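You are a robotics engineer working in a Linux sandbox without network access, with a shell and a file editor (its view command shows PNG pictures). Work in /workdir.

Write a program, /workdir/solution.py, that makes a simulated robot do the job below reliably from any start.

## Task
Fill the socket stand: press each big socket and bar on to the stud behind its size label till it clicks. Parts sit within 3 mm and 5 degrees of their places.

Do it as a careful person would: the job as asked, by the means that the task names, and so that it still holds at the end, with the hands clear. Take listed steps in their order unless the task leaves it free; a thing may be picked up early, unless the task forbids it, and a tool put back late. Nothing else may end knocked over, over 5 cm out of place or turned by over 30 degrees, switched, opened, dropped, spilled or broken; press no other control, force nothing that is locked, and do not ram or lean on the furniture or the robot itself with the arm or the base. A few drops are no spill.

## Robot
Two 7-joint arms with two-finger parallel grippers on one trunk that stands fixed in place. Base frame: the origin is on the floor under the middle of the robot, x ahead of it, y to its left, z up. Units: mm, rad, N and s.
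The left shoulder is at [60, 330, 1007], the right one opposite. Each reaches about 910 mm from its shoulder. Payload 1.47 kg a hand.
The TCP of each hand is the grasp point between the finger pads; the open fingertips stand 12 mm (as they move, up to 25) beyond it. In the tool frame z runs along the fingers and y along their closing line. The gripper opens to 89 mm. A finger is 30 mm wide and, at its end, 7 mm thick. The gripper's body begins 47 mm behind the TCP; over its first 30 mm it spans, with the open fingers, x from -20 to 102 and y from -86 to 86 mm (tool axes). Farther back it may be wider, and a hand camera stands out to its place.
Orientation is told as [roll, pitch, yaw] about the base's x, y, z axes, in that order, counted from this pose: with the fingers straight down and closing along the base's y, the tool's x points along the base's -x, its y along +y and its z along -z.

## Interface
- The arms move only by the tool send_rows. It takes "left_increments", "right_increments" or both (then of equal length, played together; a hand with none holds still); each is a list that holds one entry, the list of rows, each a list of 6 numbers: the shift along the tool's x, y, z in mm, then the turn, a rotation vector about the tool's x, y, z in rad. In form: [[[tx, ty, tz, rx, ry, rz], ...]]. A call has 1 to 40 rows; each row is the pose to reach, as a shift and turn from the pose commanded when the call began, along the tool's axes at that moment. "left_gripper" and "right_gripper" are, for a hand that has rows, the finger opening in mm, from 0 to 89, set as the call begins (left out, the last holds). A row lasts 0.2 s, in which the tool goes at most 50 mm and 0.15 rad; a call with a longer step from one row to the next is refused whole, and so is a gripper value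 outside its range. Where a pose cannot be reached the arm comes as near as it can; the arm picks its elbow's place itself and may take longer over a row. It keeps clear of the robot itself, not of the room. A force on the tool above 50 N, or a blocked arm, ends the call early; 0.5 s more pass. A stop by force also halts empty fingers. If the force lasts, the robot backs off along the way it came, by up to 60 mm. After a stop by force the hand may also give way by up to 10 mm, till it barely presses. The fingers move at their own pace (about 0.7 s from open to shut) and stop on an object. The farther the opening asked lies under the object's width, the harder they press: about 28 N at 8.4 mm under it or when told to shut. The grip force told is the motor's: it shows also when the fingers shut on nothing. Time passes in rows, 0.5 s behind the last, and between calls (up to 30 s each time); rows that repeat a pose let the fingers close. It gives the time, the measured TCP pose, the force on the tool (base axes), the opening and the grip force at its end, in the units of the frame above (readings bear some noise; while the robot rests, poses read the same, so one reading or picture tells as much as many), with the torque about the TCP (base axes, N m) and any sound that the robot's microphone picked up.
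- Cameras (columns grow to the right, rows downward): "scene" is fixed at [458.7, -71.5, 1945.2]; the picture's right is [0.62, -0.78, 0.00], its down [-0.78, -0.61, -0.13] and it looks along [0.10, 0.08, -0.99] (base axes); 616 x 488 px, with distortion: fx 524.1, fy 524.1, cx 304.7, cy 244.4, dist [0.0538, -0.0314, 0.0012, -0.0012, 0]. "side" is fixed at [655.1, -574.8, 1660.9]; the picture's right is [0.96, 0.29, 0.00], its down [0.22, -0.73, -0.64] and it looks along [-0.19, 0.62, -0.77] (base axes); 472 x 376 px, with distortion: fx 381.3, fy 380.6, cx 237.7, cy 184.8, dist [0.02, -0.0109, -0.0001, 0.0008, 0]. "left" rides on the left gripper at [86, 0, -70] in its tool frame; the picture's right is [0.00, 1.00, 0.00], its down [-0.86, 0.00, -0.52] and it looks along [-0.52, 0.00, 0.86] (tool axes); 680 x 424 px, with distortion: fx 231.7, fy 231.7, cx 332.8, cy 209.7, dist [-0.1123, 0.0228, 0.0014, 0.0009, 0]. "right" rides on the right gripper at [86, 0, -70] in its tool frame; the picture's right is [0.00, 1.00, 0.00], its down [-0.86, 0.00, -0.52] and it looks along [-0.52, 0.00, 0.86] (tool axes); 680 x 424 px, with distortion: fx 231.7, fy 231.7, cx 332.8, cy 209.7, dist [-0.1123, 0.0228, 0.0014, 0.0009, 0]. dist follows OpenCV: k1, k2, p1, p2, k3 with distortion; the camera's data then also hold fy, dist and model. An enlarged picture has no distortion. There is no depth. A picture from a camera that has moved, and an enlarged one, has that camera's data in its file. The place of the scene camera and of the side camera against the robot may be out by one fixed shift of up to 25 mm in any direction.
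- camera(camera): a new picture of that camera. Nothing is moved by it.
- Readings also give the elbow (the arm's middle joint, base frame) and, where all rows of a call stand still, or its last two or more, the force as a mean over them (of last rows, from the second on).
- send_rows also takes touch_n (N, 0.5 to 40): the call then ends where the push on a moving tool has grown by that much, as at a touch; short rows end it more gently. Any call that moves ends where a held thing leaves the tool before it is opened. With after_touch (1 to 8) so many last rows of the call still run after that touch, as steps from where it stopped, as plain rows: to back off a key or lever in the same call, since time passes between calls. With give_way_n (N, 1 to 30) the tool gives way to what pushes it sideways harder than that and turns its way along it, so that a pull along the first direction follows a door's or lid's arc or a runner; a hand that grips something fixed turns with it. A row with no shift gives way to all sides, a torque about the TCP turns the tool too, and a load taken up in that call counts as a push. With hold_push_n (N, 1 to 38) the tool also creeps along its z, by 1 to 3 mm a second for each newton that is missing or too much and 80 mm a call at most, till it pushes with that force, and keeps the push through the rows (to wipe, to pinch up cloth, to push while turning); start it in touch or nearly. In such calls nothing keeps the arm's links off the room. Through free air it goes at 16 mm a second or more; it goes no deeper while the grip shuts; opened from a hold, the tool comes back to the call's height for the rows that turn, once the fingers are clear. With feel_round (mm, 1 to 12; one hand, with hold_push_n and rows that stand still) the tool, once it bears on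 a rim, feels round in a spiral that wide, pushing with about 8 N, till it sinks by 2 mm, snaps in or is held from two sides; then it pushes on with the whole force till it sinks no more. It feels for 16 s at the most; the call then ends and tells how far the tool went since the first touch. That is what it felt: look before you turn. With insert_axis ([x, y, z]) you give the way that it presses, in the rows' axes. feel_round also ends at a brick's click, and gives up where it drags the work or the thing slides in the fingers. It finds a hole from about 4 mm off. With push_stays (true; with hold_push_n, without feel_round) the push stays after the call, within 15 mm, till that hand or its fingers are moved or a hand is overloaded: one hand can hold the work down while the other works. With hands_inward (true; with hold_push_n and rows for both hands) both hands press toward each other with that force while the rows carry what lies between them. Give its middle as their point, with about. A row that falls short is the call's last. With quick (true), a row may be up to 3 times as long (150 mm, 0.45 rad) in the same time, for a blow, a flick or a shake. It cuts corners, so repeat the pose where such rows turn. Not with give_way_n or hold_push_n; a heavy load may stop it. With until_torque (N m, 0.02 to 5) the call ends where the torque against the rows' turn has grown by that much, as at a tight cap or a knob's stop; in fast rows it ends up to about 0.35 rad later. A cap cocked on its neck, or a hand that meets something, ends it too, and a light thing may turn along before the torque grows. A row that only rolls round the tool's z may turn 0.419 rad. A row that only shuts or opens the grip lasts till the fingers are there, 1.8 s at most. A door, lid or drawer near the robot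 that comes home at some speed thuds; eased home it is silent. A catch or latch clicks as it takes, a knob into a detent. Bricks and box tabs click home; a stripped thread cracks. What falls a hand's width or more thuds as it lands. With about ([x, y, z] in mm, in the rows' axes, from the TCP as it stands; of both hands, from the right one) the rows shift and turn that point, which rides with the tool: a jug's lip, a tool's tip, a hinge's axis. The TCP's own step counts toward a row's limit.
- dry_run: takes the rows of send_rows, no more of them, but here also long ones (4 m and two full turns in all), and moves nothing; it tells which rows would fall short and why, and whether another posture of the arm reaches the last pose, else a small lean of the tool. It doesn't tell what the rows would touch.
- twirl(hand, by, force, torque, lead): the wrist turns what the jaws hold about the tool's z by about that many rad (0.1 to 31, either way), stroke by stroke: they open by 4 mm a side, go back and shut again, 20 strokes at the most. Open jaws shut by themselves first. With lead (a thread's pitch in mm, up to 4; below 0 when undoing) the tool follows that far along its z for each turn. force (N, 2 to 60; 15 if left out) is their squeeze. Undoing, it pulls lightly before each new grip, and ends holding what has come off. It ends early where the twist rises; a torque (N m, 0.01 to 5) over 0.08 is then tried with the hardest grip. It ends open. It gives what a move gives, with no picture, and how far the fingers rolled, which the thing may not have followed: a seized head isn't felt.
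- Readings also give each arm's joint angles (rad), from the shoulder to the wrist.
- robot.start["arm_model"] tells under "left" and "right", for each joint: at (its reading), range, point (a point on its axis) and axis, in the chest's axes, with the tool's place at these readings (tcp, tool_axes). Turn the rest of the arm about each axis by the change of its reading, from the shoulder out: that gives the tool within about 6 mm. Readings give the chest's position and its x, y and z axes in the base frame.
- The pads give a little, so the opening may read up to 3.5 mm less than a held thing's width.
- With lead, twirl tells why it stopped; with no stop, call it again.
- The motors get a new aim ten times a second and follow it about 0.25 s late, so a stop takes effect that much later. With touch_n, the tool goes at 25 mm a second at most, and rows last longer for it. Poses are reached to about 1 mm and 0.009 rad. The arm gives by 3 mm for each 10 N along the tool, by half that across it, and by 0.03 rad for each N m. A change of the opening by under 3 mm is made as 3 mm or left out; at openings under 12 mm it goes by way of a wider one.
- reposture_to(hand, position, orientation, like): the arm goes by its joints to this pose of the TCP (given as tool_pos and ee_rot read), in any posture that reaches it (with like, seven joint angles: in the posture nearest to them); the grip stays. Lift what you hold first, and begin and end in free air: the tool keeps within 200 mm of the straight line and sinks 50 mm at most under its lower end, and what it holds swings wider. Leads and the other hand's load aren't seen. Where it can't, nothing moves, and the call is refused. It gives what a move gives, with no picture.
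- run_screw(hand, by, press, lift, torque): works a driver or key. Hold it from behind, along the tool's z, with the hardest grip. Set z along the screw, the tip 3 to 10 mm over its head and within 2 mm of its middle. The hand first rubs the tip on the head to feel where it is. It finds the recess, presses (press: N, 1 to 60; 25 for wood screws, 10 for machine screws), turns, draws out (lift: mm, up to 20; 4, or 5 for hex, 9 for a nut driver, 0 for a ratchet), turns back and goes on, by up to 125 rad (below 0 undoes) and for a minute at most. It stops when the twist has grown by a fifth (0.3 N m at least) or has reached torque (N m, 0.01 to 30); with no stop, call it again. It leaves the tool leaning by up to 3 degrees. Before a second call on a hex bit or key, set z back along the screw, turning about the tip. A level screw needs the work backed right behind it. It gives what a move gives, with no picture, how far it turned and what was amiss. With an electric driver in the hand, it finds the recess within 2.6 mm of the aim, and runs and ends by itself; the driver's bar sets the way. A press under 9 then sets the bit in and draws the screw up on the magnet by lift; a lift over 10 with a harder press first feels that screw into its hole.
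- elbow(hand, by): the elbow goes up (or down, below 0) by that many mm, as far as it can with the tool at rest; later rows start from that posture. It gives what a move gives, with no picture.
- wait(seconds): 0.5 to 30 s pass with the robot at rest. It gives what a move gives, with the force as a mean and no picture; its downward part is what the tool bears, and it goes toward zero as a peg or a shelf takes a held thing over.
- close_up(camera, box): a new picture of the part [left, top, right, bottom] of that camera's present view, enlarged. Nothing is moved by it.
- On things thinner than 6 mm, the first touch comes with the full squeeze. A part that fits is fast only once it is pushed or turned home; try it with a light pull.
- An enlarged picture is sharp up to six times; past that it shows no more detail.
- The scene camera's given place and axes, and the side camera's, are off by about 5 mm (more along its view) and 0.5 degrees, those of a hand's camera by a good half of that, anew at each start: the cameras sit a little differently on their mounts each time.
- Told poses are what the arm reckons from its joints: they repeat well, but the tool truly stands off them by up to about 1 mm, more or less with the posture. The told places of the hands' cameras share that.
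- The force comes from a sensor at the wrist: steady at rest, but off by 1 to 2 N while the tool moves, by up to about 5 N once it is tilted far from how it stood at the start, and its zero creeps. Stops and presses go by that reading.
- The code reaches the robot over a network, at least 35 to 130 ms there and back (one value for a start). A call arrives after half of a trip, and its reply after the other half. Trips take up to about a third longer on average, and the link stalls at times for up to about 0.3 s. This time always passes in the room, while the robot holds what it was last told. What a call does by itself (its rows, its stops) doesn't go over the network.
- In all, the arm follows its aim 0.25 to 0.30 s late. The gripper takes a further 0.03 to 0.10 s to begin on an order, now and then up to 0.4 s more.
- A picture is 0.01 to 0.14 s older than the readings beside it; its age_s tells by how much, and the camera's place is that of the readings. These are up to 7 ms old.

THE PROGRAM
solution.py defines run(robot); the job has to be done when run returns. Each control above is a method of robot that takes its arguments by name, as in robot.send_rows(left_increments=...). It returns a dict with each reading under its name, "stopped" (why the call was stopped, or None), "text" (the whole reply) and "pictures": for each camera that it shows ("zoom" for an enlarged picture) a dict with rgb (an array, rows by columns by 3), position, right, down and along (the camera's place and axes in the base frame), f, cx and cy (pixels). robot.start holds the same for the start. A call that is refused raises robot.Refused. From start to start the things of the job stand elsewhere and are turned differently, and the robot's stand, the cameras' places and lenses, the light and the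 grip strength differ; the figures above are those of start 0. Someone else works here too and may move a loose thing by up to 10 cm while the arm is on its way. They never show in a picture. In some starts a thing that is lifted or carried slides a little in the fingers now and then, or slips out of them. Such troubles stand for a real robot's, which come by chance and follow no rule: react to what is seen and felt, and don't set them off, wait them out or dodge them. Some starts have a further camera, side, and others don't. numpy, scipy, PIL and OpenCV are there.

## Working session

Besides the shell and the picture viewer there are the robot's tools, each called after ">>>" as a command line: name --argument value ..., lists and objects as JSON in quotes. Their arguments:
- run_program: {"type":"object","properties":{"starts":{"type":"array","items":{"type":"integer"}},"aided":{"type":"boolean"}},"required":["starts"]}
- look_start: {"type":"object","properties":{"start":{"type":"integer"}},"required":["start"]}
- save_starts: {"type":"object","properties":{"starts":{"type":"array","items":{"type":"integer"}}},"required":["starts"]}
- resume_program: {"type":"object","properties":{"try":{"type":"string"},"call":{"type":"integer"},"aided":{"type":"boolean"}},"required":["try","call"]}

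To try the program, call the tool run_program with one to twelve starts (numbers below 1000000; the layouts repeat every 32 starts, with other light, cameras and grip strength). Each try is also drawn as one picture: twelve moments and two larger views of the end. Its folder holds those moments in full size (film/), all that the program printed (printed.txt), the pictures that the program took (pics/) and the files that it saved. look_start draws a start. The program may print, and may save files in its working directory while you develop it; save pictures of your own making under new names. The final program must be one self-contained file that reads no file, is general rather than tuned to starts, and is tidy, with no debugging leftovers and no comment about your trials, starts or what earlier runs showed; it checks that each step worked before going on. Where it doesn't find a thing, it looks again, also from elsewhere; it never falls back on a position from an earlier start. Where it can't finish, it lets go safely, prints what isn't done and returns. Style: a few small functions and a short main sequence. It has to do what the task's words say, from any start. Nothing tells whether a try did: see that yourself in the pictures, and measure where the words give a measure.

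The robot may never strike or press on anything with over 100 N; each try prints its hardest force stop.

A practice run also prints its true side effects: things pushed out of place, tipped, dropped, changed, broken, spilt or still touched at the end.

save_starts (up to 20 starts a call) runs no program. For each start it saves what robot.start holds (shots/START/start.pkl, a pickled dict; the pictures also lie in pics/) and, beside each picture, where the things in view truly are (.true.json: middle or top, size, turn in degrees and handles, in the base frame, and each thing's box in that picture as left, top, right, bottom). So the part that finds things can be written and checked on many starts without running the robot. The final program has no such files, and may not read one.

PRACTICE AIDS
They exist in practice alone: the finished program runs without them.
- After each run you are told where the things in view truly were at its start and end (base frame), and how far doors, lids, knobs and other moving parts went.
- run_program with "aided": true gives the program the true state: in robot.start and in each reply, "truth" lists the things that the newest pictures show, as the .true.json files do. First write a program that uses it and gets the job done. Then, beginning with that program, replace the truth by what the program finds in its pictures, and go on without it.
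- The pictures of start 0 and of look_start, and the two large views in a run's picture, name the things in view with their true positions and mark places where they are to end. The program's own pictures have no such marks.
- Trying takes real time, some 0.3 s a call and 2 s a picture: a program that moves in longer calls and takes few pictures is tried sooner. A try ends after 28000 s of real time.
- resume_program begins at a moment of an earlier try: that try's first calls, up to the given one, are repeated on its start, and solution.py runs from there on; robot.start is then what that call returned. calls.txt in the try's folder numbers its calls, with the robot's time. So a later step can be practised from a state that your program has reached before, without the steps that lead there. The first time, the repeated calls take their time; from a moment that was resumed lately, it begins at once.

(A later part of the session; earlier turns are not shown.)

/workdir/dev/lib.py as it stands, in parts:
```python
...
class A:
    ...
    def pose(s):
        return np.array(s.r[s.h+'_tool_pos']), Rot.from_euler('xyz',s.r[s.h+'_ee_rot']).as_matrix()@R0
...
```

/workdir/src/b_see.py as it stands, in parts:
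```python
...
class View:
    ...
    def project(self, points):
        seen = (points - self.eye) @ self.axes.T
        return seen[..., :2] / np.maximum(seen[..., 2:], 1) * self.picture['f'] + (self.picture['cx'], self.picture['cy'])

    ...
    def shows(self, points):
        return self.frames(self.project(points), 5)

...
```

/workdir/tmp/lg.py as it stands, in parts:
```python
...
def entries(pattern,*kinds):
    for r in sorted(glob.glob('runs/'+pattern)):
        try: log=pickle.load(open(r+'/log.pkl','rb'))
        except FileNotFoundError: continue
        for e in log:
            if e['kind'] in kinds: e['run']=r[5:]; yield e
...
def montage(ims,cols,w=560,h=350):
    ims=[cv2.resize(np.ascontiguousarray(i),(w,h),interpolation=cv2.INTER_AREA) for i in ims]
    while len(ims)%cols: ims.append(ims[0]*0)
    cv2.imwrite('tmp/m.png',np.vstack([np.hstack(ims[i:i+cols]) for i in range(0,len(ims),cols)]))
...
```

>>> run_program --starts '[20,21,22,23,24,25]' --aided true

```text
start 20: the program ran to its end; ended at 3468 s after 2282 calls; force stops 3, the hardest at 50 N; side effects: ss short19 on the floor; picture: runs/021_start20/film.png
truly, at the start (base frame, mm): socket stand middle [597.0, 19.0, 916.0], turned -91.0 degrees; short ten millimetre socket middle [496.0, 183.0, 919.0], turned -87.0 degrees; short twelve millimetre socket middle [479.0, 303.0, 919.0], turned -96.0 degrees; short thirteen millimetre socket middle [481.0, -203.0, 919.0], turned -91.0 degrees; short fourteen millimetre socket middle [592.0, -209.0, 919.0], turned -104.0 degrees; short fifteen millimetre socket middle [582.0, -262.0, 911.0], turned 161.0 degrees; short seventeen millimetre socket middle [639.0, -236.0, 919.0], turned -84.0 degrees; short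 nineteen millimetre socket middle [541.0, 255.0, 919.0], turned -88.0 degrees; short twenty-two millimetre socket middle [580.0, 332.0, 915.0], turned -160.0 degrees; deep thirteen millimetre socket middle [767.0, -127.0, 938.0], turned -96.0 degrees; deep seventeen millimetre socket middle [704.0, 339.0, 938.0], turned -107.0 degrees; deep nineteen millimetre socket middle [563.0, 430.0, 913.0], turned 13.0 degrees; deep twenty-one millimetre socket middle [667.0, 262.0, 938.0], turned -75.0 degrees; deep twenty-four millimetre socket middle [694.0, 390.0, 938.0], turned -89.0 degrees; short half-inch bar middle [529.0, -316.0, 937.0], turned -55.0 degrees; long half-inch bar middle [640.0, -284.0, 962.0], turned -83.0 degrees
truly, at the end (base frame, mm): socket stand middle [597.0, 19.0, 916.0], turned -91.0 degrees; short ten millimetre socket middle [574.0, 174.0, 939.0], turned 180.0 degrees; short twelve millimetre socket middle [573.0, 130.0, 939.0], turned 180.0 degrees; short thirteen millimetre socket middle [572.0, 86.0, 939.0], turned -93.0 degrees; short fourteen millimetre socket middle [571.0, 42.0, 939.0], turned 0.0 degrees; short fifteen millimetre socket middle [570.0, -2.0, 939.0], turned -92.0 degrees; short seventeen millimetre socket middle [569.0, -46.0, 939.0], turned -92.0 degrees; short nineteen millimetre socket middle [416.0, -346.0, 13.0], turned -25.0 degrees; short twenty-two millimetre socket middle [567.0, -134.0, 939.0], turned 88.0 degrees; deep thirteen millimetre socket middle [642.0, 168.0, 959.0], turned -92.0 degrees; deep seventeen millimetre socket middle [641.0, 118.0, 958.0], turned -179.0 degrees; deep nineteen millimetre socket middle [640.0, 68.0, 959.0], turned 88.0 degrees; deep twenty-one millimetre socket middle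 [638.0, 18.0, 959.0], turned -92.0 degrees; deep twenty-four millimetre socket middle [637.0, -32.0, 968.0], turned 172.0 degrees; short half-inch bar middle [636.0, -82.0, 958.0], turned -1.0 degrees; long half-inch bar middle [635.0, -132.0, 983.0], turned -91.0 degrees
#1104 dropped 19 deep | press 17 deep True | #1315 the fingers did not close on 24 deep | #1427 the left arm was stopped: stopped in row 5 (left hand): the force on t | #1543 the left arm was stopped: stopped in row 6 (left hand): the held thing | #1677 the left arm was stopped: out of reach | #1789 the fingers did not close on 24 deep | #1894 the fingers did not close on 24 deep | #2002 the fingers did not close on 24 deep | #2281 Not on their studs: ['19', '24 deep'] | VERDICT 19 [-152. -255. -926.] t90; 24 deep [-0. -0. 10.] t0 | calls 2282 pics 710 clock 3468 cpu 496 elbow 1176 MB 770

start 21: the program ran to its end; ended at 2576 s after 1672 calls; force stops 0; side effects: none; picture: runs/021_start21/film.png
truly, at the start (base frame, mm): socket stand middle [548.0, 8.0, 916.0], turned -89.0 degrees; short ten millimetre socket middle [549.0, 238.0, 919.0], turned -37.0 degrees; short twelve millimetre socket middle [447.0, 309.0, 919.0], turned -125.0 degrees; short thirteen millimetre socket middle [458.0, -267.0, 911.0], turned -159.0 degrees; short fourteen millimetre socket middle [516.0, -250.0, 919.0], turned -120.0 degrees; short fifteen millimetre socket middle [444.0, -212.0, 911.0], turned 179.0 degrees; short seventeen millimetre socket middle [596.0, -246.0, 912.0], turned -8.0 degrees; short nineteen millimetre socket middle [445.0, 226.0, 919.0], turned -68.0 degrees; short twenty-two millimetre socket middle [512.0, 304.0, 919.0], turned -81.0 degrees; deep thirteen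 millimetre socket middle [658.0, -133.0, 938.0], turned -106.0 degrees; deep seventeen millimetre socket middle [608.0, 317.0, 938.0], turned -86.0 degrees; deep nineteen millimetre socket middle [515.0, 397.0, 913.0], turned 173.0 degrees; deep twenty-one millimetre socket middle [612.0, 254.0, 938.0], turned -73.0 degrees; deep twenty-four millimetre socket middle [618.0, 370.0, 938.0], turned -77.0 degrees; short half-inch bar middle [657.0, -331.0, 910.0], turned 128.0 degrees; long half-inch bar middle [551.0, -311.0, 962.0], turned -87.0 degrees
truly, at the end (base frame, mm): socket stand middle [548.0, 8.0, 916.0], turned -89.0 degrees; short ten millimetre socket middle [520.0, 162.0, 939.0], turned -88.0 degrees; short twelve millimetre socket middle [521.0, 118.0, 939.0], turned -179.0 degrees; short thirteen millimetre socket middle [522.0, 74.0, 939.0], turned 179.0 degrees; short fourteen millimetre socket middle [522.0, 30.0, 939.0], turned 1.0 degrees; short fifteen millimetre socket middle [523.0, -14.0, 939.0], turned 179.0 degrees; short seventeen millimetre socket middle [523.0, -58.0, 939.0], turned 1.0 degrees; short nineteen millimetre socket middle [524.0, -102.0, 939.0], turned -89.0 degrees; short twenty-two millimetre socket middle [473.0, -244.0, 915.0], turned -178.0 degrees; deep thirteen millimetre socket middle [589.0, 158.0, 959.0], turned -90.0 degrees; deep seventeen millimetre socket middle [590.0, 108.0, 959.0], turned 179.0 degrees; deep nineteen millimetre socket middle [590.0, 58.0, 959.0], turned 0.0 degrees; deep twenty-one millimetre socket middle [590.0, 9.0, 959.0], turned -178.0 degrees; deep twenty-four millimetre socket middle [591.0, -41.0, 958.0], turned -90.0 degrees; short half-inch bar middle [592.0, -91.0, 958.0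], turned -180.0 degrees; long half-inch bar middle [592.0, -141.0, 983.0], turned -89.0 degrees
#407 the left arm was stopped: stopped in row 16 (left hand): the held thin | #516 dropped 15 | #715 the left arm was stopped: stopped in row 5 (left hand): the held thing | #784 22 is not where it was | #905 dropped 13 deep | #997 the left arm was stopped: stopped in row 5 (left hand): the held thing | #1098 dropped 19 deep | B 19 deep | #1304 dropped bar 125 | #1671 Not on their studs: ['22'] | VERDICT 22 [-51. -98. -24.] t90 | calls 1672 pics 461 clock 2576 cpu 266 elbow 1100 MB 577

start 22: the program ran to its end; ended at 2606 s after 1665 calls; force stops 0; side effects: ss bar125 on the floor; picture: runs/021_start22/film.png
truly, at the start (base frame, mm): socket stand middle [594.0, -34.0, 916.0], turned -94.0 degrees; short ten millimetre socket middle [486.0, 119.0, 919.0], turned -75.0 degrees; short twelve millimetre socket middle [554.0, 308.0, 919.0], turned -119.0 degrees; short thirteen millimetre socket middle [506.0, -349.0, 911.0], turned 19.0 degrees; short fourteen millimetre socket middle [637.0, -263.0, 919.0], turned -131.0 degrees; short fifteen millimetre socket middle [483.0, -284.0, 919.0], turned -117.0 degrees; short seventeen millimetre socket middle [621.0, -366.0, 912.0], turned 83.0 degrees; short nineteen millimetre socket middle [504.0, 205.0, 919.0], turned -84.0 degrees; short twenty-two millimetre socket middle [587.0, 249.0, 919.0], turned -88.0 degrees; deep thirteen millimetre socket middle [780.0, -153.0, 938.0], turned -86.0 degrees; deep seventeen millimetre socket middle [633.0, 190.0, 938.0], turned -98.0 degrees; deep nineteen millimetre socket middle [624.0, 345.0, 938.0], turned -108.0 degrees; deep twenty-one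 millimetre socket middle [688.0, 209.0, 938.0], turned -48.0 degrees; deep twenty-four millimetre socket middle [704.0, 292.0, 938.0], turned -88.0 degrees; short half-inch bar middle [684.0, -335.0, 910.0], turned -57.0 degrees; long half-inch bar middle [723.0, -255.0, 962.0], turned -109.0 degrees
truly, at the end (base frame, mm): socket stand middle [594.0, -34.0, 916.0], turned -94.0 degrees; short ten millimetre socket middle [578.0, 121.0, 939.0], turned -94.0 degrees; short twelve millimetre socket middle [576.0, 77.0, 939.0], turned 176.0 degrees; short thirteen millimetre socket middle [573.0, 33.0, 939.0], turned -93.0 degrees; short fourteen millimetre socket middle [570.0, -11.0, 939.0], turned 175.0 degrees; short fifteen millimetre socket middle [567.0, -54.0, 939.0], turned -95.0 degrees; short seventeen millimetre socket middle [564.0, -98.0, 939.0], turned -3.0 degrees; short nineteen millimetre socket middle [561.0, -142.0, 939.0], turned -96.0 degrees; short twenty-two millimetre socket middle [558.0, -186.0, 939.0], turned -94.0 degrees; deep thirteen millimetre socket middle [646.0, 112.0, 959.0], turned -95.0 degrees; deep seventeen millimetre socket middle [643.0, 63.0, 959.0], turned -91.0 degrees; deep nineteen millimetre socket middle [639.0, 13.0, 959.0], turned -91.0 degrees; deep twenty-one millimetre socket middle [636.0, -37.0, 959.0], turned -93.0 degrees; deep twenty-four millimetre socket middle [633.0, -87.0, 959.0], turned -93.0 degrees; short half-inch bar middle [630.0, -137.0, 958.0], turned 178.0 degrees; long half-inch bar middle [595.0, -748.0, 10.0], turned -14.0 degrees
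#80 dropped 10 | #183 dropped 14 | #280 dropped 19 | #382 dropped 13 | #649 dropped 13 deep | #760 dropped 19 deep | #843 dropped 24 deep | #1115 dropped bar 125 | #1664 Not on their studs: ['bar 125'] | VERDICT bar 125 [ -30. -561. -972.] t92 | calls 1665 pics 473 clock 2606 cpu 298 elbow 1135 MB 628

start 23: the program ran to its end; ended at 3718 s after 2407 calls; force stops 0; side effects: ss short12 on the floor; ss short19 on the floor; ss bar75 on the floor; picture: runs/021_start23/film.png
truly, at the start (base frame, mm): socket stand middle [555.0, 27.0, 916.0], turned -94.0 degrees; short ten millimetre socket middle [437.0, 194.0, 919.0], turned -64.0 degrees; short twelve millimetre socket middle [441.0, 312.0, 919.0], turned -81.0 degrees; short thirteen millimetre socket middle [450.0, -272.0, 919.0], turned -117.0 degrees; short fourteen millimetre socket middle [638.0, -218.0, 919.0], turned -123.0 degrees; short fifteen millimetre socket middle [450.0, -205.0, 911.0], turned -174.0 degrees; short seventeen millimetre socket middle [515.0, -291.0, 919.0], turned -102.0 degrees; short nineteen millimetre socket middle [443.0, 245.0, 919.0], turned -108.0 degrees; short twenty-two millimetre socket middle [523.0, 314.0, 919.0], turned -99.0 degrees; deep thirteen millimetre socket middle [692.0, -96.0, 911.0], turned 95.0 degrees; deep seventeen millimetre socket middle [581.0, 296.0, 938.0], turned -92.0 degrees; deep nineteen millimetre socket middle [507.0, 363.0, 938.0], turned -69.0 degrees; deep twenty-one millimetre socket middle [640.0, 264.0, 938.0], turned -101.0 degrees; deep twenty-four millimetre socket middle [622.0, 359.0, 916.0], turned -62.0 degrees; short half-inch bar middle [667.0, -338.0, 937.0], turned -75.0 degrees; long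 half-inch bar middle [606.0, -271.0, 962.0], turned -119.0 degrees
truly, at the end (base frame, mm): socket stand middle [555.0, 27.0, 916.0], turned -94.0 degrees; short ten millimetre socket middle [539.0, 182.0, 939.0], turned -95.0 degrees; short twelve millimetre socket middle [275.0, 383.0, 11.0], turned 8.0 degrees; short thirteen millimetre socket middle [533.0, 94.0, 939.0], turned -94.0 degrees; short fourteen millimetre socket middle [530.0, 51.0, 939.0], turned -94.0 degrees; short fifteen millimetre socket middle [528.0, 6.0, 939.0], turned 87.0 degrees; short seventeen millimetre socket middle [525.0, -37.0, 939.0], turned -93.0 degrees; short nineteen millimetre socket middle [293.0, -110.0, 19.0], turned 123.0 degrees; short twenty-two millimetre socket middle [519.0, -125.0, 939.0], turned -95.0 degrees; deep thirteen millimetre socket middle [748.0, -189.0, 911.0], turned 123.0 degrees; deep seventeen millimetre socket middle [603.0, 125.0, 959.0], turned -94.0 degrees; deep nineteen millimetre socket middle [601.0, 73.0, 959.0], turned 176.0 degrees; deep twenty-one millimetre socket middle [597.0, 24.0, 959.0], turned -91.0 degrees; deep twenty-four millimetre socket middle [594.0, -26.0, 959.0], turned -95.0 degrees; short half-inch bar middle [629.0, -300.0, 10.0], turned 115.0 degrees; long half-inch bar middle [587.0, -126.0, 984.0], turned -94.0 degrees
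#1476 24 deep is gone | #1610 the fingers did not close on 13 deep | #1781 the right arm was stopped: stopped in row 6 (right hand): the held thi | #1889 the fingers met something over 13 deep | #1995 the right arm was stopped: stopped in row 8 (right hand): the held thi | #2090 the fingers met something over 13 deep | #2192 the fingers did not close on bar 75 | #2300 dropped bar 125 | #2404 the fingers met something over 13 deep | #2406 Not on their studs: ['12', '19', '13 deep', 'bar 75', 'bar 125'] | VERDICT 12 [-261.  244. -928.] t90; 19 [-228.  -29. -920.] t0; 13 deep [ 141. -363.  -48.] t90; bar 75 [  40. -224. -948.] t94; bar 125 [ 1. -0.  2.] t0 | calls 2407 pics 778 clock 3718 cpu 735 elbow 1180 MB 801

start 24: the program ran to its end; ended at 3071 s after 1885 calls; force stops 0; side effects: none; picture: runs/021_start24/film.png
truly, at the start (base frame, mm): socket stand middle [529.0, 66.0, 916.0], turned -88.0 degrees; short ten millimetre socket middle [461.0, 324.0, 919.0], turned -68.0 degrees; short twelve millimetre socket middle [413.0, 296.0, 919.0], turned -118.0 degrees; short thirteen millimetre socket middle [392.0, -198.0, 919.0], turned -84.0 degrees; short fourteen millimetre socket middle [494.0, -159.0, 919.0], turned -109.0 degrees; short fifteen millimetre socket middle [409.0, -144.0, 911.0], turned -155.0 degrees; short seventeen millimetre socket middle [475.0, -211.0, 919.0], turned -130.0 degrees; short nineteen millimetre socket middle [418.0, 213.0, 919.0], turned -89.0 degrees; short twenty-two millimetre socket middle [488.0, 380.0, 919.0], turned -87.0 degrees; deep thirteen millimetre socket middle [562.0, -160.0, 911.0], turned 111.0 degrees; deep seventeen millimetre socket middle [540.0, 389.0, 938.0], turned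 -99.0 degrees; deep nineteen millimetre socket middle [424.0, 452.0, 913.0], turned -8.0 degrees; deep twenty-one millimetre socket middle [572.0, 314.0, 938.0], turned -93.0 degrees; deep twenty-four millimetre socket middle [575.0, 461.0, 916.0], turned -50.0 degrees; short half-inch bar middle [609.0, -280.0, 910.0], turned -178.0 degrees; long half-inch bar middle [643.0, -147.0, 962.0], turned -58.0 degrees
truly, at the end (base frame, mm): socket stand middle [529.0, 66.0, 916.0], turned -88.0 degrees; short ten millimetre socket middle [498.0, 219.0, 939.0], turned 92.0 degrees; short twelve millimetre socket middle [500.0, 175.0, 939.0], turned -180.0 degrees; short thirteen millimetre socket middle [501.0, 131.0, 939.0], turned -179.0 degrees; short fourteen millimetre socket middle [502.0, 87.0, 939.0], turned 4.0 degrees; short fifteen millimetre socket middle [504.0, 42.0, 940.0], turned -88.0 degrees; short seventeen millimetre socket middle [504.0, 0.0, 941.0], turned 2.0 degrees; short nineteen millimetre socket middle [506.0, -45.0, 939.0], turned -178.0 degrees; short twenty-two millimetre socket middle [507.0, -89.0, 939.0], turned -89.0 degrees; deep thirteen millimetre socket middle [567.0, 217.0, 959.0], turned -179.0 degrees; deep seventeen millimetre socket middle [568.0, 167.0, 959.0], turned 179.0 degrees; deep nineteen millimetre socket middle [569.0, 117.0, 959.0], turned 2.0 degrees; deep twenty-one millimetre socket middle [571.0, 67.0, 959.0], turned -89.0 degrees; deep twenty-four millimetre socket middle [538.0, 53.0, 936.0], turned 42.0 degrees; short half-inch bar middle [574.0, -33.0, 958.0], turned -178.0 degrees; long half-inch bar middle [575.0, -83.0, 983.0], turned 2.0 degrees
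#1069 dropped 24 deep | B 24 deep | B 24 deep | #1122 the fingers did not close on 24 deep | #1177 the fingers did not close on 24 deep | #1236 the fingers did not close on 24 deep | #1288 the fingers did not close on 24 deep | #1340 the fingers did not close on 24 deep | #1502 dropped bar 125 | #1884 Not on their studs: ['24 deep'] | VERDICT 17 [-1.  1.  2.] t3; 24 deep [-34.  36. -22.] t90 | calls 1885 pics 516 clock 3071 cpu 441 elbow 1082 MB 603

start 25: the program ran to its end; ended at 2778 s after 1838 calls; force stops 5, the hardest at 70 N; side effects: none; picture: runs/021_start25/film.png
truly, at the start (base frame, mm): socket stand middle [548.0, 25.0, 916.0], turned -86.0 degrees; short ten millimetre socket middle [533.0, 295.0, 919.0], turned -93.0 degrees; short twelve millimetre socket middle [481.0, 298.0, 911.0], turned 26.0 degrees; short thirteen millimetre socket middle [446.0, -238.0, 919.0], turned -118.0 degrees; short fourteen millimetre socket middle [587.0, -242.0, 919.0], turned -92.0 degrees; short fifteen millimetre socket middle [505.0, -263.0, 919.0], turned -94.0 degrees; short seventeen millimetre socket middle [571.0, -312.0, 919.0], turned -126.0 degrees; short nineteen millimetre socket middle [461.0, 246.0, 919.0], turned -96.0 degrees; short twenty-two millimetre socket middle [537.0, 346.0, 919.0], turned -89.0 degrees; deep thirteen millimetre socket middle [697.0, -168.0, 938.0], turned -106.0 degrees; deep seventeen millimetre socket middle [614.0, 327.0, 912.0], turned 178.0 degrees; deep nineteen millimetre socket middle [509.0, 420.0, 913.0], turned 76.0 degrees; deep twenty-one millimetre socket middle [607.0, 254.0, 938.0], turned -80.0 degrees; deep twenty-four millimetre socket middle [597.0, 391.0, 938.0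], turned -103.0 degrees; short half-inch bar middle [619.0, -294.0, 937.0], turned -83.0 degrees; long half-inch bar middle [671.0, -231.0, 962.0], turned -118.0 degrees
truly, at the end (base frame, mm): socket stand middle [548.0, 25.0, 916.0], turned -86.0 degrees; short ten millimetre socket middle [511.0, 177.0, 939.0], turned 4.0 degrees; short twelve millimetre socket middle [514.0, 133.0, 939.0], turned 5.0 degrees; short thirteen millimetre socket middle [517.0, 89.0, 939.0], turned -86.0 degrees; short fourteen millimetre socket middle [520.0, 45.0, 939.0], turned 5.0 degrees; short fifteen millimetre socket middle [523.0, 1.0, 939.0], turned -87.0 degrees; short seventeen millimetre socket middle [527.0, -43.0, 939.0], turned -85.0 degrees; short nineteen millimetre socket middle [530.0, -86.0, 939.0], turned -176.0 degrees; short twenty-two millimetre socket middle [533.0, -130.0, 939.0], turned -85.0 degrees; deep thirteen millimetre socket middle [579.0, 177.0, 959.0], turned -84.0 degrees; deep seventeen millimetre socket middle [583.0, 128.0, 958.0], turned 96.0 degrees; deep nineteen millimetre socket middle [587.0, 77.0, 959.0], turned 3.0 degrees; deep twenty-one millimetre socket middle [590.0, 28.0, 959.0], turned 92.0 degrees; deep twenty-four millimetre socket middle [593.0, -22.0, 959.0], turned -178.0 degrees; short half-inch bar middle [597.0, -72.0, 959.0], turned 3.0 degrees; long half-inch bar middle [600.0, -122.0, 983.0], turned -85.0 degrees
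#1092 dropped 19 deep | #1324 the left arm was stopped: stopped in row 3 (left hand): the force on t | #1383 the left arm was stopped: stopped in row 2 (left hand): the force on t | #1442 the left arm was stopped: stopped in row 3 (left hand): the force on t | #1527 the left arm was stopped: stopped in row 2 (left hand): the force on t | #1583 the left arm was stopped: stopped in row 3 (left hand): the force on t | #1609 the left arm was stopped: out of reach | #1658 bar 75 is not where it was | B bar 75 | #1837 Not on their studs: ['bar 75'] | VERDICT bar 75 [ 1. -0.  2.] t0 | calls 1838 pics 542 clock 2778 cpu 292 elbow 1133 MB 643
```

```bash
cd /workdir; cat > tmp/ev.sh <<'E'
#!/bin/sh
# condensed events of a run
grep -E "DROP|^survey|SURVEY|ASTRAY|^!!|BLOCKED|PRESSED|VERDICT" runs/$1/dbg.txt | sed -e 's/^survey \(#[0-9]*\) t=[0-9]*:/S \1/' | awk '{ if ($1=="S") { out=$1" "$2; n=split($0,a,";"); for(i=1;i<=n;i++) if (a[i] ~ /ASTRAY|\?/) out=out" "a[i]; print out } else print }' | cut -c1-${2:-150}
E
chmod +x tmp/ev.sh; tmp/ev.sh 021_start20; echo; tmp/ev.sh 021_start21
```

```text
S #71
   DROP 12 [ 572.5  129.8 1023.6  -59.3    0. ]
!! dropped 12
S #152 S #152 12(ASTRAY)
== 12 #152 t=222 ASTRAY [573.7 128.7 930.4] [  0.   0. 100.] err [-0.3 -0.3 -0.6] yaw -42.0 tilt 3
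   DROP 14 [557.8  31.1 985.3  62.7   0. ]
!! dropped 14
S #249  14(ASTRAY)
== 14 #249 t=387 ASTRAY [546.6  26.7 921.9] [-48.3 -87.6  -0.2] err [ 0.4  0.  -0.1] yaw 17.0 tilt 90
!! the fingers did not close on 14
S #304  14(ASTRAY)
== 14 #304 t=485 ASTRAY [547.6  33.6 921.3] [-43.5 -90.   -3.3] err [-0.7  0.5 -1.3] yaw 13.0 tilt 90
!! the fingers did not close on 14
S #356  14(ASTRAY)
== 14 #356 t=580 ASTRAY [546.3  41.8 921.6] [-24.7 -96.9  -2.2] err [-0.4  0.4 -0.8] yaw 1.0 tilt 90
   DROP 19 [ 558.1  -81.5 1023.7  -68.4   10. ]
!! dropped 19
S #509  19?
   SURVEY MISS 19 [416.0, -346.0, 13.0] 90
   DROP 22 [ 565.9 -134.4  986.7  -44.9   10. ]
!! dropped 22
S #685  19?  22(ASTRAY)
   SURVEY MISS 19 [416.0, -346.0, 13.0] 90
   SURVEY BAD 22 err [ 0.1 -4.3 -3.5] yaw 44.5 tilt 5
== 22 #685 t=1120 ASTRAY [ 566.1 -139.3  925.5] [  0.   0. 100.] err [ 0.1 -4.3 -3.5] yaw 44.5 tilt 5
   DROP 17 deep [ 655.   123.9 1024.4  -49.4   10. ]
!! dropped 17 deep
S #912 S #912 19?  17 deep(ASTRAY)
   SURVEY MISS 19 [416.0, -346.0, 13.0] 90
== 17 deep #912 t=1479 ASTRAY [674.  128.1 909.9] [82.1 -3.  57. ] err [-0.4 -0.1 -1.1] yaw -23.0 tilt 53
   DROP 24 deep [ 636.5  -31.8 1031.5  -72.9   20. ]
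!! dropped 24 deep
S #1047 S #1047 19?
   SURVEY MISS 19 [416.0, -346.0, 13.0] 90
   SURVEY BAD 24 deep err [-61.3 771.5 -52.5] yaw 13.5 tilt 0
   DROP 19 deep [ 668.    81.8 1024.2  -66.8   10. ]
!! dropped 19 deep
S #1196 S #1196 19?
   SURVEY MISS 19 [416.0, -346.0, 13.0] 90
   SURVEY BAD 24 deep err [-61.5 771.2 -52.5] yaw 13.5 tilt 0
   PRESSED 17 deep True click True TRUE [ 0.2  0.2 -0.5] t0 y2
!! the fingers did not close on 24 deep
S #1404 S #1404 19?
   SURVEY MISS 19 [416.0, -346.0, 13.0] 90
   SURVEY BAD 24 deep err [-60.4 771.5 -52.5] yaw 9.0 tilt 0
!! the left arm was stopped: stopped in row 5 (left hand): the force on the tool passed its limit at 50 N (the readings are from after the stop); the 
S #1526 S #1526 19?
   SURVEY MISS 19 [416.0, -346.0, 13.0] 90
   SURVEY BAD 24 deep err [-60.5 770.8 -52.5] yaw 9.0 tilt 0
!! the left arm was stopped: stopped in row 6 (left hand): the held thing left the tool; the commanded pose is now the measured one
S #1638 S #1638 19?
   SURVEY MISS 19 [416.0, -346.0, 13.0] 90
   SURVEY BAD 24 deep err [-60.3 771.8 -52.5] yaw 9.0 tilt 0
!! the left arm was stopped: out of reach
S #1776 S #1776 19?
   SURVEY MISS 19 [416.0, -346.0, 13.0] 90
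   SURVEY BAD 24 deep err [-60.5 771.6 -52.5] yaw 8.0 tilt 0
!! the fingers did not close on 24 deep
S #1882 S #1882 19?
   SURVEY MISS 19 [416.0, -346.0, 13.0] 90
   SURVEY BAD 24 deep err [-60.5 771.4 -52.5] yaw 8.0 tilt 0
!! the fingers did not close on 24 deep
S #1986 S #1986 19?
   SURVEY MISS 19 [416.0, -346.0, 13.0] 90
   SURVEY BAD 24 deep err [-60.2 771.  -52.5] yaw 8.0 tilt 0
!! the fingers did not close on 24 deep
S #2091 S #2091 19?
   SURVEY MISS 19 [416.0, -346.0, 13.0] 90
   SURVEY BAD 24 deep err [-60.2 771.9 -52.5] yaw 8.0 tilt 0
S #2184 S #2184 19?
   SURVEY MISS 19 [416.0, -346.0, 13.0] 90
   SURVEY BAD 24 deep err [-59.8 771.4 -52.5] yaw 8.0 tilt 0
S #2278 S #2278 19?
   SURVEY MISS 19 [416.0, -346.0, 13.0] 90
   SURVEY BAD 24 deep err [-60.3 771.3 -52.5] yaw 8.0 tilt 0
!! Not on their studs: ['19', '24 deep']
VERDICT 19 [-152. -255. -926.] t90; 24 deep [-0. -0. 10.] t0

S #73
!! the left arm was stopped: stopped in row 11 (left hand): the held thing left the tool; the commanded pose is now the measured one
S #130
!! the right arm was stopped: stopped in row 6 (right hand): the held thing left the tool; the commanded pose is now the measured one
S #209
   DROP 22 [ 513.2 -143.2 1011.8  -63.8   10. ]
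!! dropped 22
S #289  22(ASTRAY)
   SURVEY BAD 22 err [ 0.1 -0.  10.1] yaw 20.5 tilt 180
== 22 #289 t=433 ASTRAY [ 415.1 -133.   910.1] [  0.   0. 100.] err [ 0.1 -0.  10.1] yaw 20.5 tilt 180
!! the fingers did not close on 22
S #342  22(ASTRAY)
   SURVEY BAD 22 err [-0.6 -0.8 11.2] yaw 21.5 tilt 180
== 22 #342 t=522 ASTRAY [437.4 -80.8 911.2] [  0.   0. 100.] err [-0.6 -0.8 11.2] yaw 21.5 tilt 180
!! the left arm was stopped: stopped in row 16 (left hand): the held thing left the tool; the commanded pose is now the measured one
S #455  22(ASTRAY)
   SURVEY BAD 22 err [-1.2  1.8  7.3] yaw -13.5 tilt 180
== 22 #455 t=704 ASTRAY [ 680.8 -197.2  907.3] [  0.   0. 100.] err [-1.2  1.8  7.3] yaw -13.5 tilt 180
   DROP 15 [483.2   7.9 986.1 -51.3   0. ]
!! dropped 15
S #561  22(ASTRAY)
   SURVEY BAD 15 err [  9.9 219.7  -0.4] yaw -37.0 tilt 90
   SURVEY BAD 22 err [-0.1 -1.  10.5] yaw -4.5 tilt 180
== 22 #561 t=882 ASTRAY [ 680.9 -201.   910.5] [  0.   0. 100.] err [-0.1 -1.  10.5] yaw -4.5 tilt 180
!! the left arm was stopped: stopped in row 5 (left hand): the held thing left the tool; the commanded pose is now the measured one
S #766  22(ASTRAY)
   SURVEY BAD 22 err [-1.   1.5  7.1] yaw 11.5 tilt 180
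== 22 #766 t=1222 ASTRAY [ 680.  -198.5  907.1] [  0.   0. 100.] err [-1.   1.5  7.1] yaw 11.5 tilt 180
!! 22 is not where it was
S #835  22(ASTRAY)
== 22 #835 t=1329 ASTRAY [ 670.3 -252.4  910.5] [-42.1  62.3  65.9] err [ 1.3 -0.5  4. ] yaw 0.5 tilt 180
   DROP 13 deep [ 587.3  158.5 1029.    42.3   20. ]
!! dropped 13 deep
S #952  13 deep(ASTRAY)
== 13 deep #952 t=1528 ASTRAY [587.9 160.  930.8] [  0.   0. 100.] err [-1.1 -1.   1.3] yaw -8.5 tilt 4
!! the left arm was stopped: stopped in row 5 (left hand): the held thing left the tool; the commanded pose is now the measured one
S #1042
   DROP 19 deep [ 591.    57.  1024.9  -47.8    0. ]
!! dropped 19 deep
S #1142
   BLOCKED 19 deep
   DROP bar 125 [ 589.2 -178.8 1060.7    7.3    0. ]
!! dropped bar 125
S #1352
S #1442
S #1484
S #1527
S #1571
S #1621
S #1669
!! Not on their studs: ['22']
VERDICT 22 [-51. -98. -24.] t90
```

```bash
cd /workdir; cat > tmp/ev.sh <<'E'
#!/bin/sh
# condensed events of a run
grep -E "DROP|SURVEY|^==.*ASTRAY|^!!|BLOCKED|PRESSED|VERDICT" runs/$1/dbg.txt | sed -e 's/the \(left\|right\) arm was stopped: stopped in row [0-9]* ([a-z ]*):/\1:/' -e 's/; the commanded pose.*//' -e 's/ (the readings.*//' -e 's/  */ /g' | awk '!/^ SURVEY/ || !seen[substr($0,1,24)]++' | grep -v '^!! dropped' | cut -c1-${2:-130}
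E
for s in 22 23 24 25; do echo "--- $s"; tmp/ev.sh 021_start$s; done
```

```text
--- 22
 DROP 10 [550.7 121.2 985.4 -53.2 0. ]
== 10 #133 t=193 ASTRAY [551.1 120.8 911.1] [ 0. 0. 100.] err [-0.9 1.8 0.1] yaw -0.5 tilt 0
 DROP 14 [616.1 -46.4 998.4 71.7 0. ]
== 14 #230 t=360 ASTRAY [618.3 -79.9 922.6] [-95.6 -27.3 -10.7] err [ 1.2 0.9 -1.4] yaw 40.5 tilt 90
 DROP 19 [ 535.1 -130. 985.5 -29.2 10. ]
 DROP 13 [538.8 15.5 986. 57.7 0. ]
== 13 #434 t=701 ASTRAY [537.2 15.9 910.7] [ 0. 0. 100.] err [-0.8 0.9 -0.3] yaw 14.5 tilt 0
 DROP 13 deep [ 651. 110.3 1024.5 22.2 30. ]
== 13 deep #693 t=1147 ASTRAY [660.4 111. 922.8] [ 98.5 -1.4 -17.3] err [-0.7 1.4 -0.9] yaw 7.0 tilt 101
 DROP 19 deep [ 668.8 59.4 1101.8 -55.7 10. ]
 DROP 24 deep [ 659.2 -67. 1101.4 -55.2 20. ]
 DROP bar 125 [ 640.6 -192.2 1060.9 18.7 10. ]
 SURVEY MISS bar 125 [595.0, -748.0, 10.0] 92
!! Not on their studs: ['bar 125']
VERDICT bar 125 [ -30. -561. -972.] t92
--- 23
 DROP 12 [ 535.3 137.9 1004.5 -68.8 0. ]
 SURVEY MISS 12 [275.0, 383.0, 11.0] 90
 DROP 14 [592.9 1.7 997.7 59.8 0. ]
== 14 #334 t=501 ASTRAY [591.4 13. 929.5] [ 1.1 -97. 24.1] err [-0.3 3.5 -2. ] yaw 41.5 tilt 52
 DROP 19 [521. -81.5 996.5 -71.7 0. ]
 SURVEY MISS 19 [293.0, -110.0, 19.0] 0
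!! left: the held thing left the tool
!! right: the held thing left the tool
!! left: the held thing left the tool
!! right: the held thing left the tool
 PRESSED 17 deep True click True TRUE [0.1 0.9 0.5] t3 y0
 DROP 19 deep [ 575.2 125. 1101.2 -48. 0. ]
== 19 deep #1229 t=1882 ASTRAY [575.3 125.5 911.3] [ 0. 0. 100.] err [-1.7 0.5 0.8] yaw 29.0 tilt 0
 DROP bar 75 [ 599.6 -83.6 1011.2 45.8 0. ]
!! the fingers met something over 13 deep
!! 24 deep is gone
!! the fingers did not close on 13 deep
!! right: the held thing left the tool
!! the fingers met something over 13 deep
!! right: the held thing left the tool
 SURVEY BAD bar 75 err [-105.6 1034.4 898.8] yaw -25.0 tilt 94
!! the fingers met something over 13 deep
!! the fingers did not close on bar 75
 DROP bar 125 [ 586.4 -124.7 1059.7 24.3 0. ]
 SURVEY MISS bar 125 [587.0, -126.0, 984.0] 0
!! the fingers met something over 13 deep
!! Not on their studs: ['12', '19', '13 deep', 'bar 75', 'bar 125']
VERDICT 12 [-261. 244. -928.] t90; 19 [-228. -29. -920.] t0; 13 deep [ 141. -363. -48.] t90; bar 75 [ 40. -224. -948.] t94; bar 12
--- 24
 DROP 10 [497.6 229.5 985.5 -50.8 0. ]
 DROP 13 [471. 119. 985.3 -60.3 0. ]
== 13 #241 t=355 ASTRAY [473.3 118.5 909.5] [ 0. 0. 100.] err [ 0.3 1.5 -1.5] yaw 21.0 tilt 0
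 DROP 17 [490.9 -12.3 985.5 52.2 0. ]
== 17 #338 t=520 ASTRAY [488.1 -22.5 922.3] [-74.7 -66.4 -3.2] err [ 0.9 0.9 -1.3] yaw 8.5 tilt 90
 DROP 22 [ 462.2 -77.6 1009.1 -67.3 0. ]
!! right: the held thing left the tool
== 17 #654 t=1040 ASTRAY [473. -76. 909.4] [ 0. 0. 100.] err [ 1. 1. -1.6] yaw 33.5 tilt 0
!! right: the held thing left the tool
 DROP 17 deep [ 531.7 233.8 1036.6 0.2 0. ]
== 17 deep #851 t=1353 ASTRAY [531.7 234.7 910.3] [ 0. 0. 100.] err [-0.3 1.7 -0.2] yaw -11.5 tilt 0
 DROP 13 deep [ 460.4 184.9 1061.6 -17.3 10. ]
== 13 deep #983 t=1571 ASTRAY [460.8 186.1 910. ] [ 0. 0. 100.] err [-0.2 1.1 -0.5] yaw -10.0 tilt 0
 DROP 24 deep [ 572.5 18.3 1061.6 -59.3 0. ]
== 24 deep #1115 t=1802 ASTRAY [566.7 26.4 934.5] [-63.5 77.3 -1.4] err [ 0.3 1.2 -1. ] yaw 12.0 tilt 90
 BLOCKED 24 deep
== 24 deep #1115 t=1802 ASTRAY [566.7 26.4 934.5] [-63.5 77.3 -1.4] err [ 0.3 1.2 -1. ] yaw 12.0 tilt 90
 BLOCKED 24 deep
== 24 deep #1115 t=1802 ASTRAY [566.7 26.4 934.5] [-63.5 77.3 -1.4] err [ 0.3 1.2 -1. ] yaw 12.0 tilt 90
!! the fingers did not close on 24 deep
== 24 deep #1169 t=1894 ASTRAY [564.5 25.5 934.3] [-67.2 74. 1.5] err [ 0.6 1. -1.1] yaw 9.0 tilt 90
!! the fingers did not close on 24 deep
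== 24 deep #1230 t=1996 ASTRAY [564.4 25.3 934.6] [-66.8 74.4 0.4] err [ 0.6 1. -1.2] yaw 9.0 tilt 90
!! the fingers did not close on 24 deep
== 24 deep #1282 t=2088 ASTRAY [564.3 25.4 934. ] [-66.7 74.5 1.4] err [ 0.6 1.1 -1.4] yaw 9.0 tilt 90
!! the fingers did not close on 24 deep
== 24 deep #1334 t=2180 ASTRAY [564.4 25.5 934.4] [-67.1 74.1 1.8] err [ 0.5 1. -0.9] yaw 9.0 tilt 90
!! the fingers did not close on 24 deep
 DROP bar 125 [ 598.1 -93.3 1060. 3.2 10. ]
!! Not on their studs: ['24 deep']
VERDICT 17 [-1. 1. 2.] t3; 24 deep [-34. 36. -22.] t90
--- 25
 DROP 13 [518.1 88.5 985.1 61.1 0. ]
== 13 #155 t=229 ASTRAY [519.2 88.6 929.9] [ 0. 0. 100.] err [ 0.2 0.6 -0.1] yaw -31.0 tilt 8
 DROP 15 [509.1 -9.3 984.8 73.6 0. ]
!! 17 has slid in the fingers
 DROP 19 [505.9 -62. 998.1 -60.1 0. ]
 DROP 12 [ 533. 210.6 1022.9 -50.2 0. ]
== 12 #485 t=753 ASTRAY [534.5 210.1 910.4] [ 0. 0. 100.] err [ 0.5 0.1 -0.6] yaw -43.0 tilt 0
!! 12 is gone
!! 19 is not where it was
 SURVEY BAD 19 err [ 1. -1. -5.8] yaw -3.0 tilt 180
== 19 #654 t=1008 ASTRAY [ 450. -132.6 901. ] [ 5. 76.4 64.3] err [ 1. -1. -5.8] yaw -3.0 tilt 180
!! 19 is not where it was
!! the left arm was stopped: out of reach
 DROP 21 deep [ 618.4 41.8 1024.3 -20.5 0. ]
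 DROP bar 75 [ 597.5 -72.1 1014.2 71.1 0. ]
 SURVEY BAD bar 75 err [-71.2 806.1 -49.8] yaw 5.0 tilt 0
 DROP 19 deep [ 602. 85.8 1023.7 -42.1 0. ]
!! left: the force on the tool passed its limit at 57 N
!! left: the force on the tool passed its limit at 70 N
!! left: the force on the tool passed its limit at 59 N
!! left: the force on the tool passed its limit at 63 N
!! left: the force on the tool passed its limit at 58 N
!! the left arm was stopped: out of reach
!! bar 75 is not where it was
== bar 75 #1706 t=2583 ASTRAY [567.4 -27.9 913.5] [ 15.4 -94.5 -29. ] err [-23.9 8.7 -56.4] yaw -3.0 tilt 0
 BLOCKED bar 75
!! Not on their studs: ['bar 75']
VERDICT bar 75 [ 1. -0. 2.] t0
```

```bash
cd /workdir; grep -n -A7 "^== 24 deep" runs/021_start20/dbg.txt | sed -n 12,34p | cut -c1-220; cat > tmp/where.py <<'E'
import sys; sys.path.insert(0,'tmp'); from stray import *
ims=[]
for a in sys.argv[1:]:
    run,n,x,y,z=a.split(':'); cen=np.array([x,y,z],float)
    e=[e for e in entries(run,'survey') if e['n']==int(n)][0]; views=[V(p) for p in e['views']]
    for v in sorted([v for v in views if v.shows(cen)],key=lambda v:np.linalg.norm(v.eye[:2]-cen[:2]))[:3]:
        im=v.rgb[...,::-1].copy(); cv2.circle(im,np.int32(v.project(cen)).tolist(),25,(0,0,255),1); cv2.putText(im,a,(4,18),0,.6,(0,255,255),2); ims.append(im)
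    while len(ims)%3: ims.append(ims[0]*0)
montage(ims,3,600,373)
E
python3 tmp/where.py 021_start20:1047:577:740:916 021_start25:1526:526:734:910 021_start23:2177:523:734:910 2>&1 | tail -1; grep "^survey" runs/021_start25/dbg.txt | cut -c1-14 | tr '\n' ' '; grep "^survey" runs/021_start23/dbg.txt | cut -c1-14| tr '\n' ' '
```

```text
349-   plan left [580.1 721.8 922.8  90.6  60. ] -> [523.4 494.  922.8 -40.   60. ] lay cost 14
350-      #1315 [583.8 712.6 928.3] F [-1.  -0.9  0.2] gap 8.8 stopped in row 1 (left hand): the force on the tool passed its limit at 50 N (the readings are from after the stop); the commanded pose is now the measured o
351-!! the fingers did not close on 24 deep
352-   stand [-0.1  0.1  0.   0. ] labels 12 off [0. 0. 0. 0. 0.] False J[ 0.4 -0.3 -0.6  1.9 -0.1  1.2 -0.2]
353-   stand [0.3 0.1 0.  0.1] labels 13 off [0. 0. 0. 0. 0.] False J[ 0.1 -0.3 -0.4  1.9 -0.   1.2 -0.2]
354-survey #1404 t=2219: 19?; 24 deep(L); bar 125;
--
357:== 24 deep #1404 t=2219 
358-   seen 24 deep [615.5 743.9 915.5] lying -180 err [-60.  775.6 -52.5] yaw 9.0 tilt 0
359-   plan left [577.2 721.9 922.8  90.5  60. ] -> [523.4 494.  922.8 -40.   60. ] lay cost 14
360-   elbow left J[ 0.3  0.5 -0.8  1.8 -0.9  0.7  1.9] [577.2 721.9 967.8  90.5  60. ]
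361-   picked #1417 gap 75.7 off [-3.1 -0.4 -0.3  0.8 -0.1] INHAND [-776.8  -46.5   52.5] t0 y-9 J[-0.2  0.5 -0.2  1.8 -1.3  0.9  2.1]
362-      #1418 [579.1 716.5 933.4] F [ 1.8 -3.2  2.6] gap 28.1 stopped in row 5 (left hand): the force on the tool passed its limit at 50 N (the readings are from after the stop); the commanded pose is now the measured 
363-   elbow left J[-1.7  0.7  1.2  1.8 -3.1 -0.2  2.2] [580.6 634.  965.1   3.4  59.5]
364-   elbow -> J[-1.8  0.7  1.   2.  -1.8 -0.2  0.9]
--
376:== 24 deep #1526 t=2401 
377-   seen 24 deep [613.5 745.2 915.5] lying -179 err [-62.  776.7 -52.5] yaw 9.0 tilt 0
378-   plan left [575.1 734.2 921.   90.6  15. ] -> [530.1 596.4 921.   20.   15. ] lay cost 14
379-   picked #1542 gap 75.9 off [-1.4  0.4  1.9 -0.   0.4] INHAND [-777.4  -55.    52.5] t0 y-9 J[-0.2  0.6 -0.5  1.5  0.1  1.   0.9]
380-      #1543 [ 574.3  734.7 1010.2] F [-0.7 -0.3 -0.8] gap 0.0 stopped in row 6 (left hand): the held thing left the tool; the commanded pose is now the measured one 
381-!! the left arm was stopped: stopped in row 6 (left hand): the held thing left the tool; the commanded pose is now the measured one
382-   stand [-0.1 -0.1 -0.   0. ] labels 12 off [0. 0. 0. 0. 0.] False J[ 0.3 -0.3 -0.5  1.9 -0.1  1.1 -0.2]
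IndexError: list index out of range
survey #69 t=1 survey #155 t= survey #249 t= survey #313 t= survey #371 t= survey #485 t= survey #548 t= survey #654 t= survey #785 t= survey #843 t= survey #928 t= survey #1011 t survey #1135 t survey #1372 t survey #1431 t survey #1487 t survey #1572 t survey #1652 t survey #1706 t survey #1791 t survey #1835 t survey #69 t=1 survey #196 t= survey #334 t= survey #489 t= survey #632 t= survey #739 t= survey #870 t= survey #986 t= survey #1229 t survey #1375 t survey #1469 t survey #1565 t survey #1702 t survey #1881 t survey #1983 t survey #2083 t survey #2177 t survey #2289 t survey #2397 t 
```

```bash
cd /workdir; python3 tmp/where.py 021_start20:1047:577:740:916 021_start25:1372:526:734:910 021_start23:2177:523:734:910 2>&1 | tail -1
```

```text
(no output)
```

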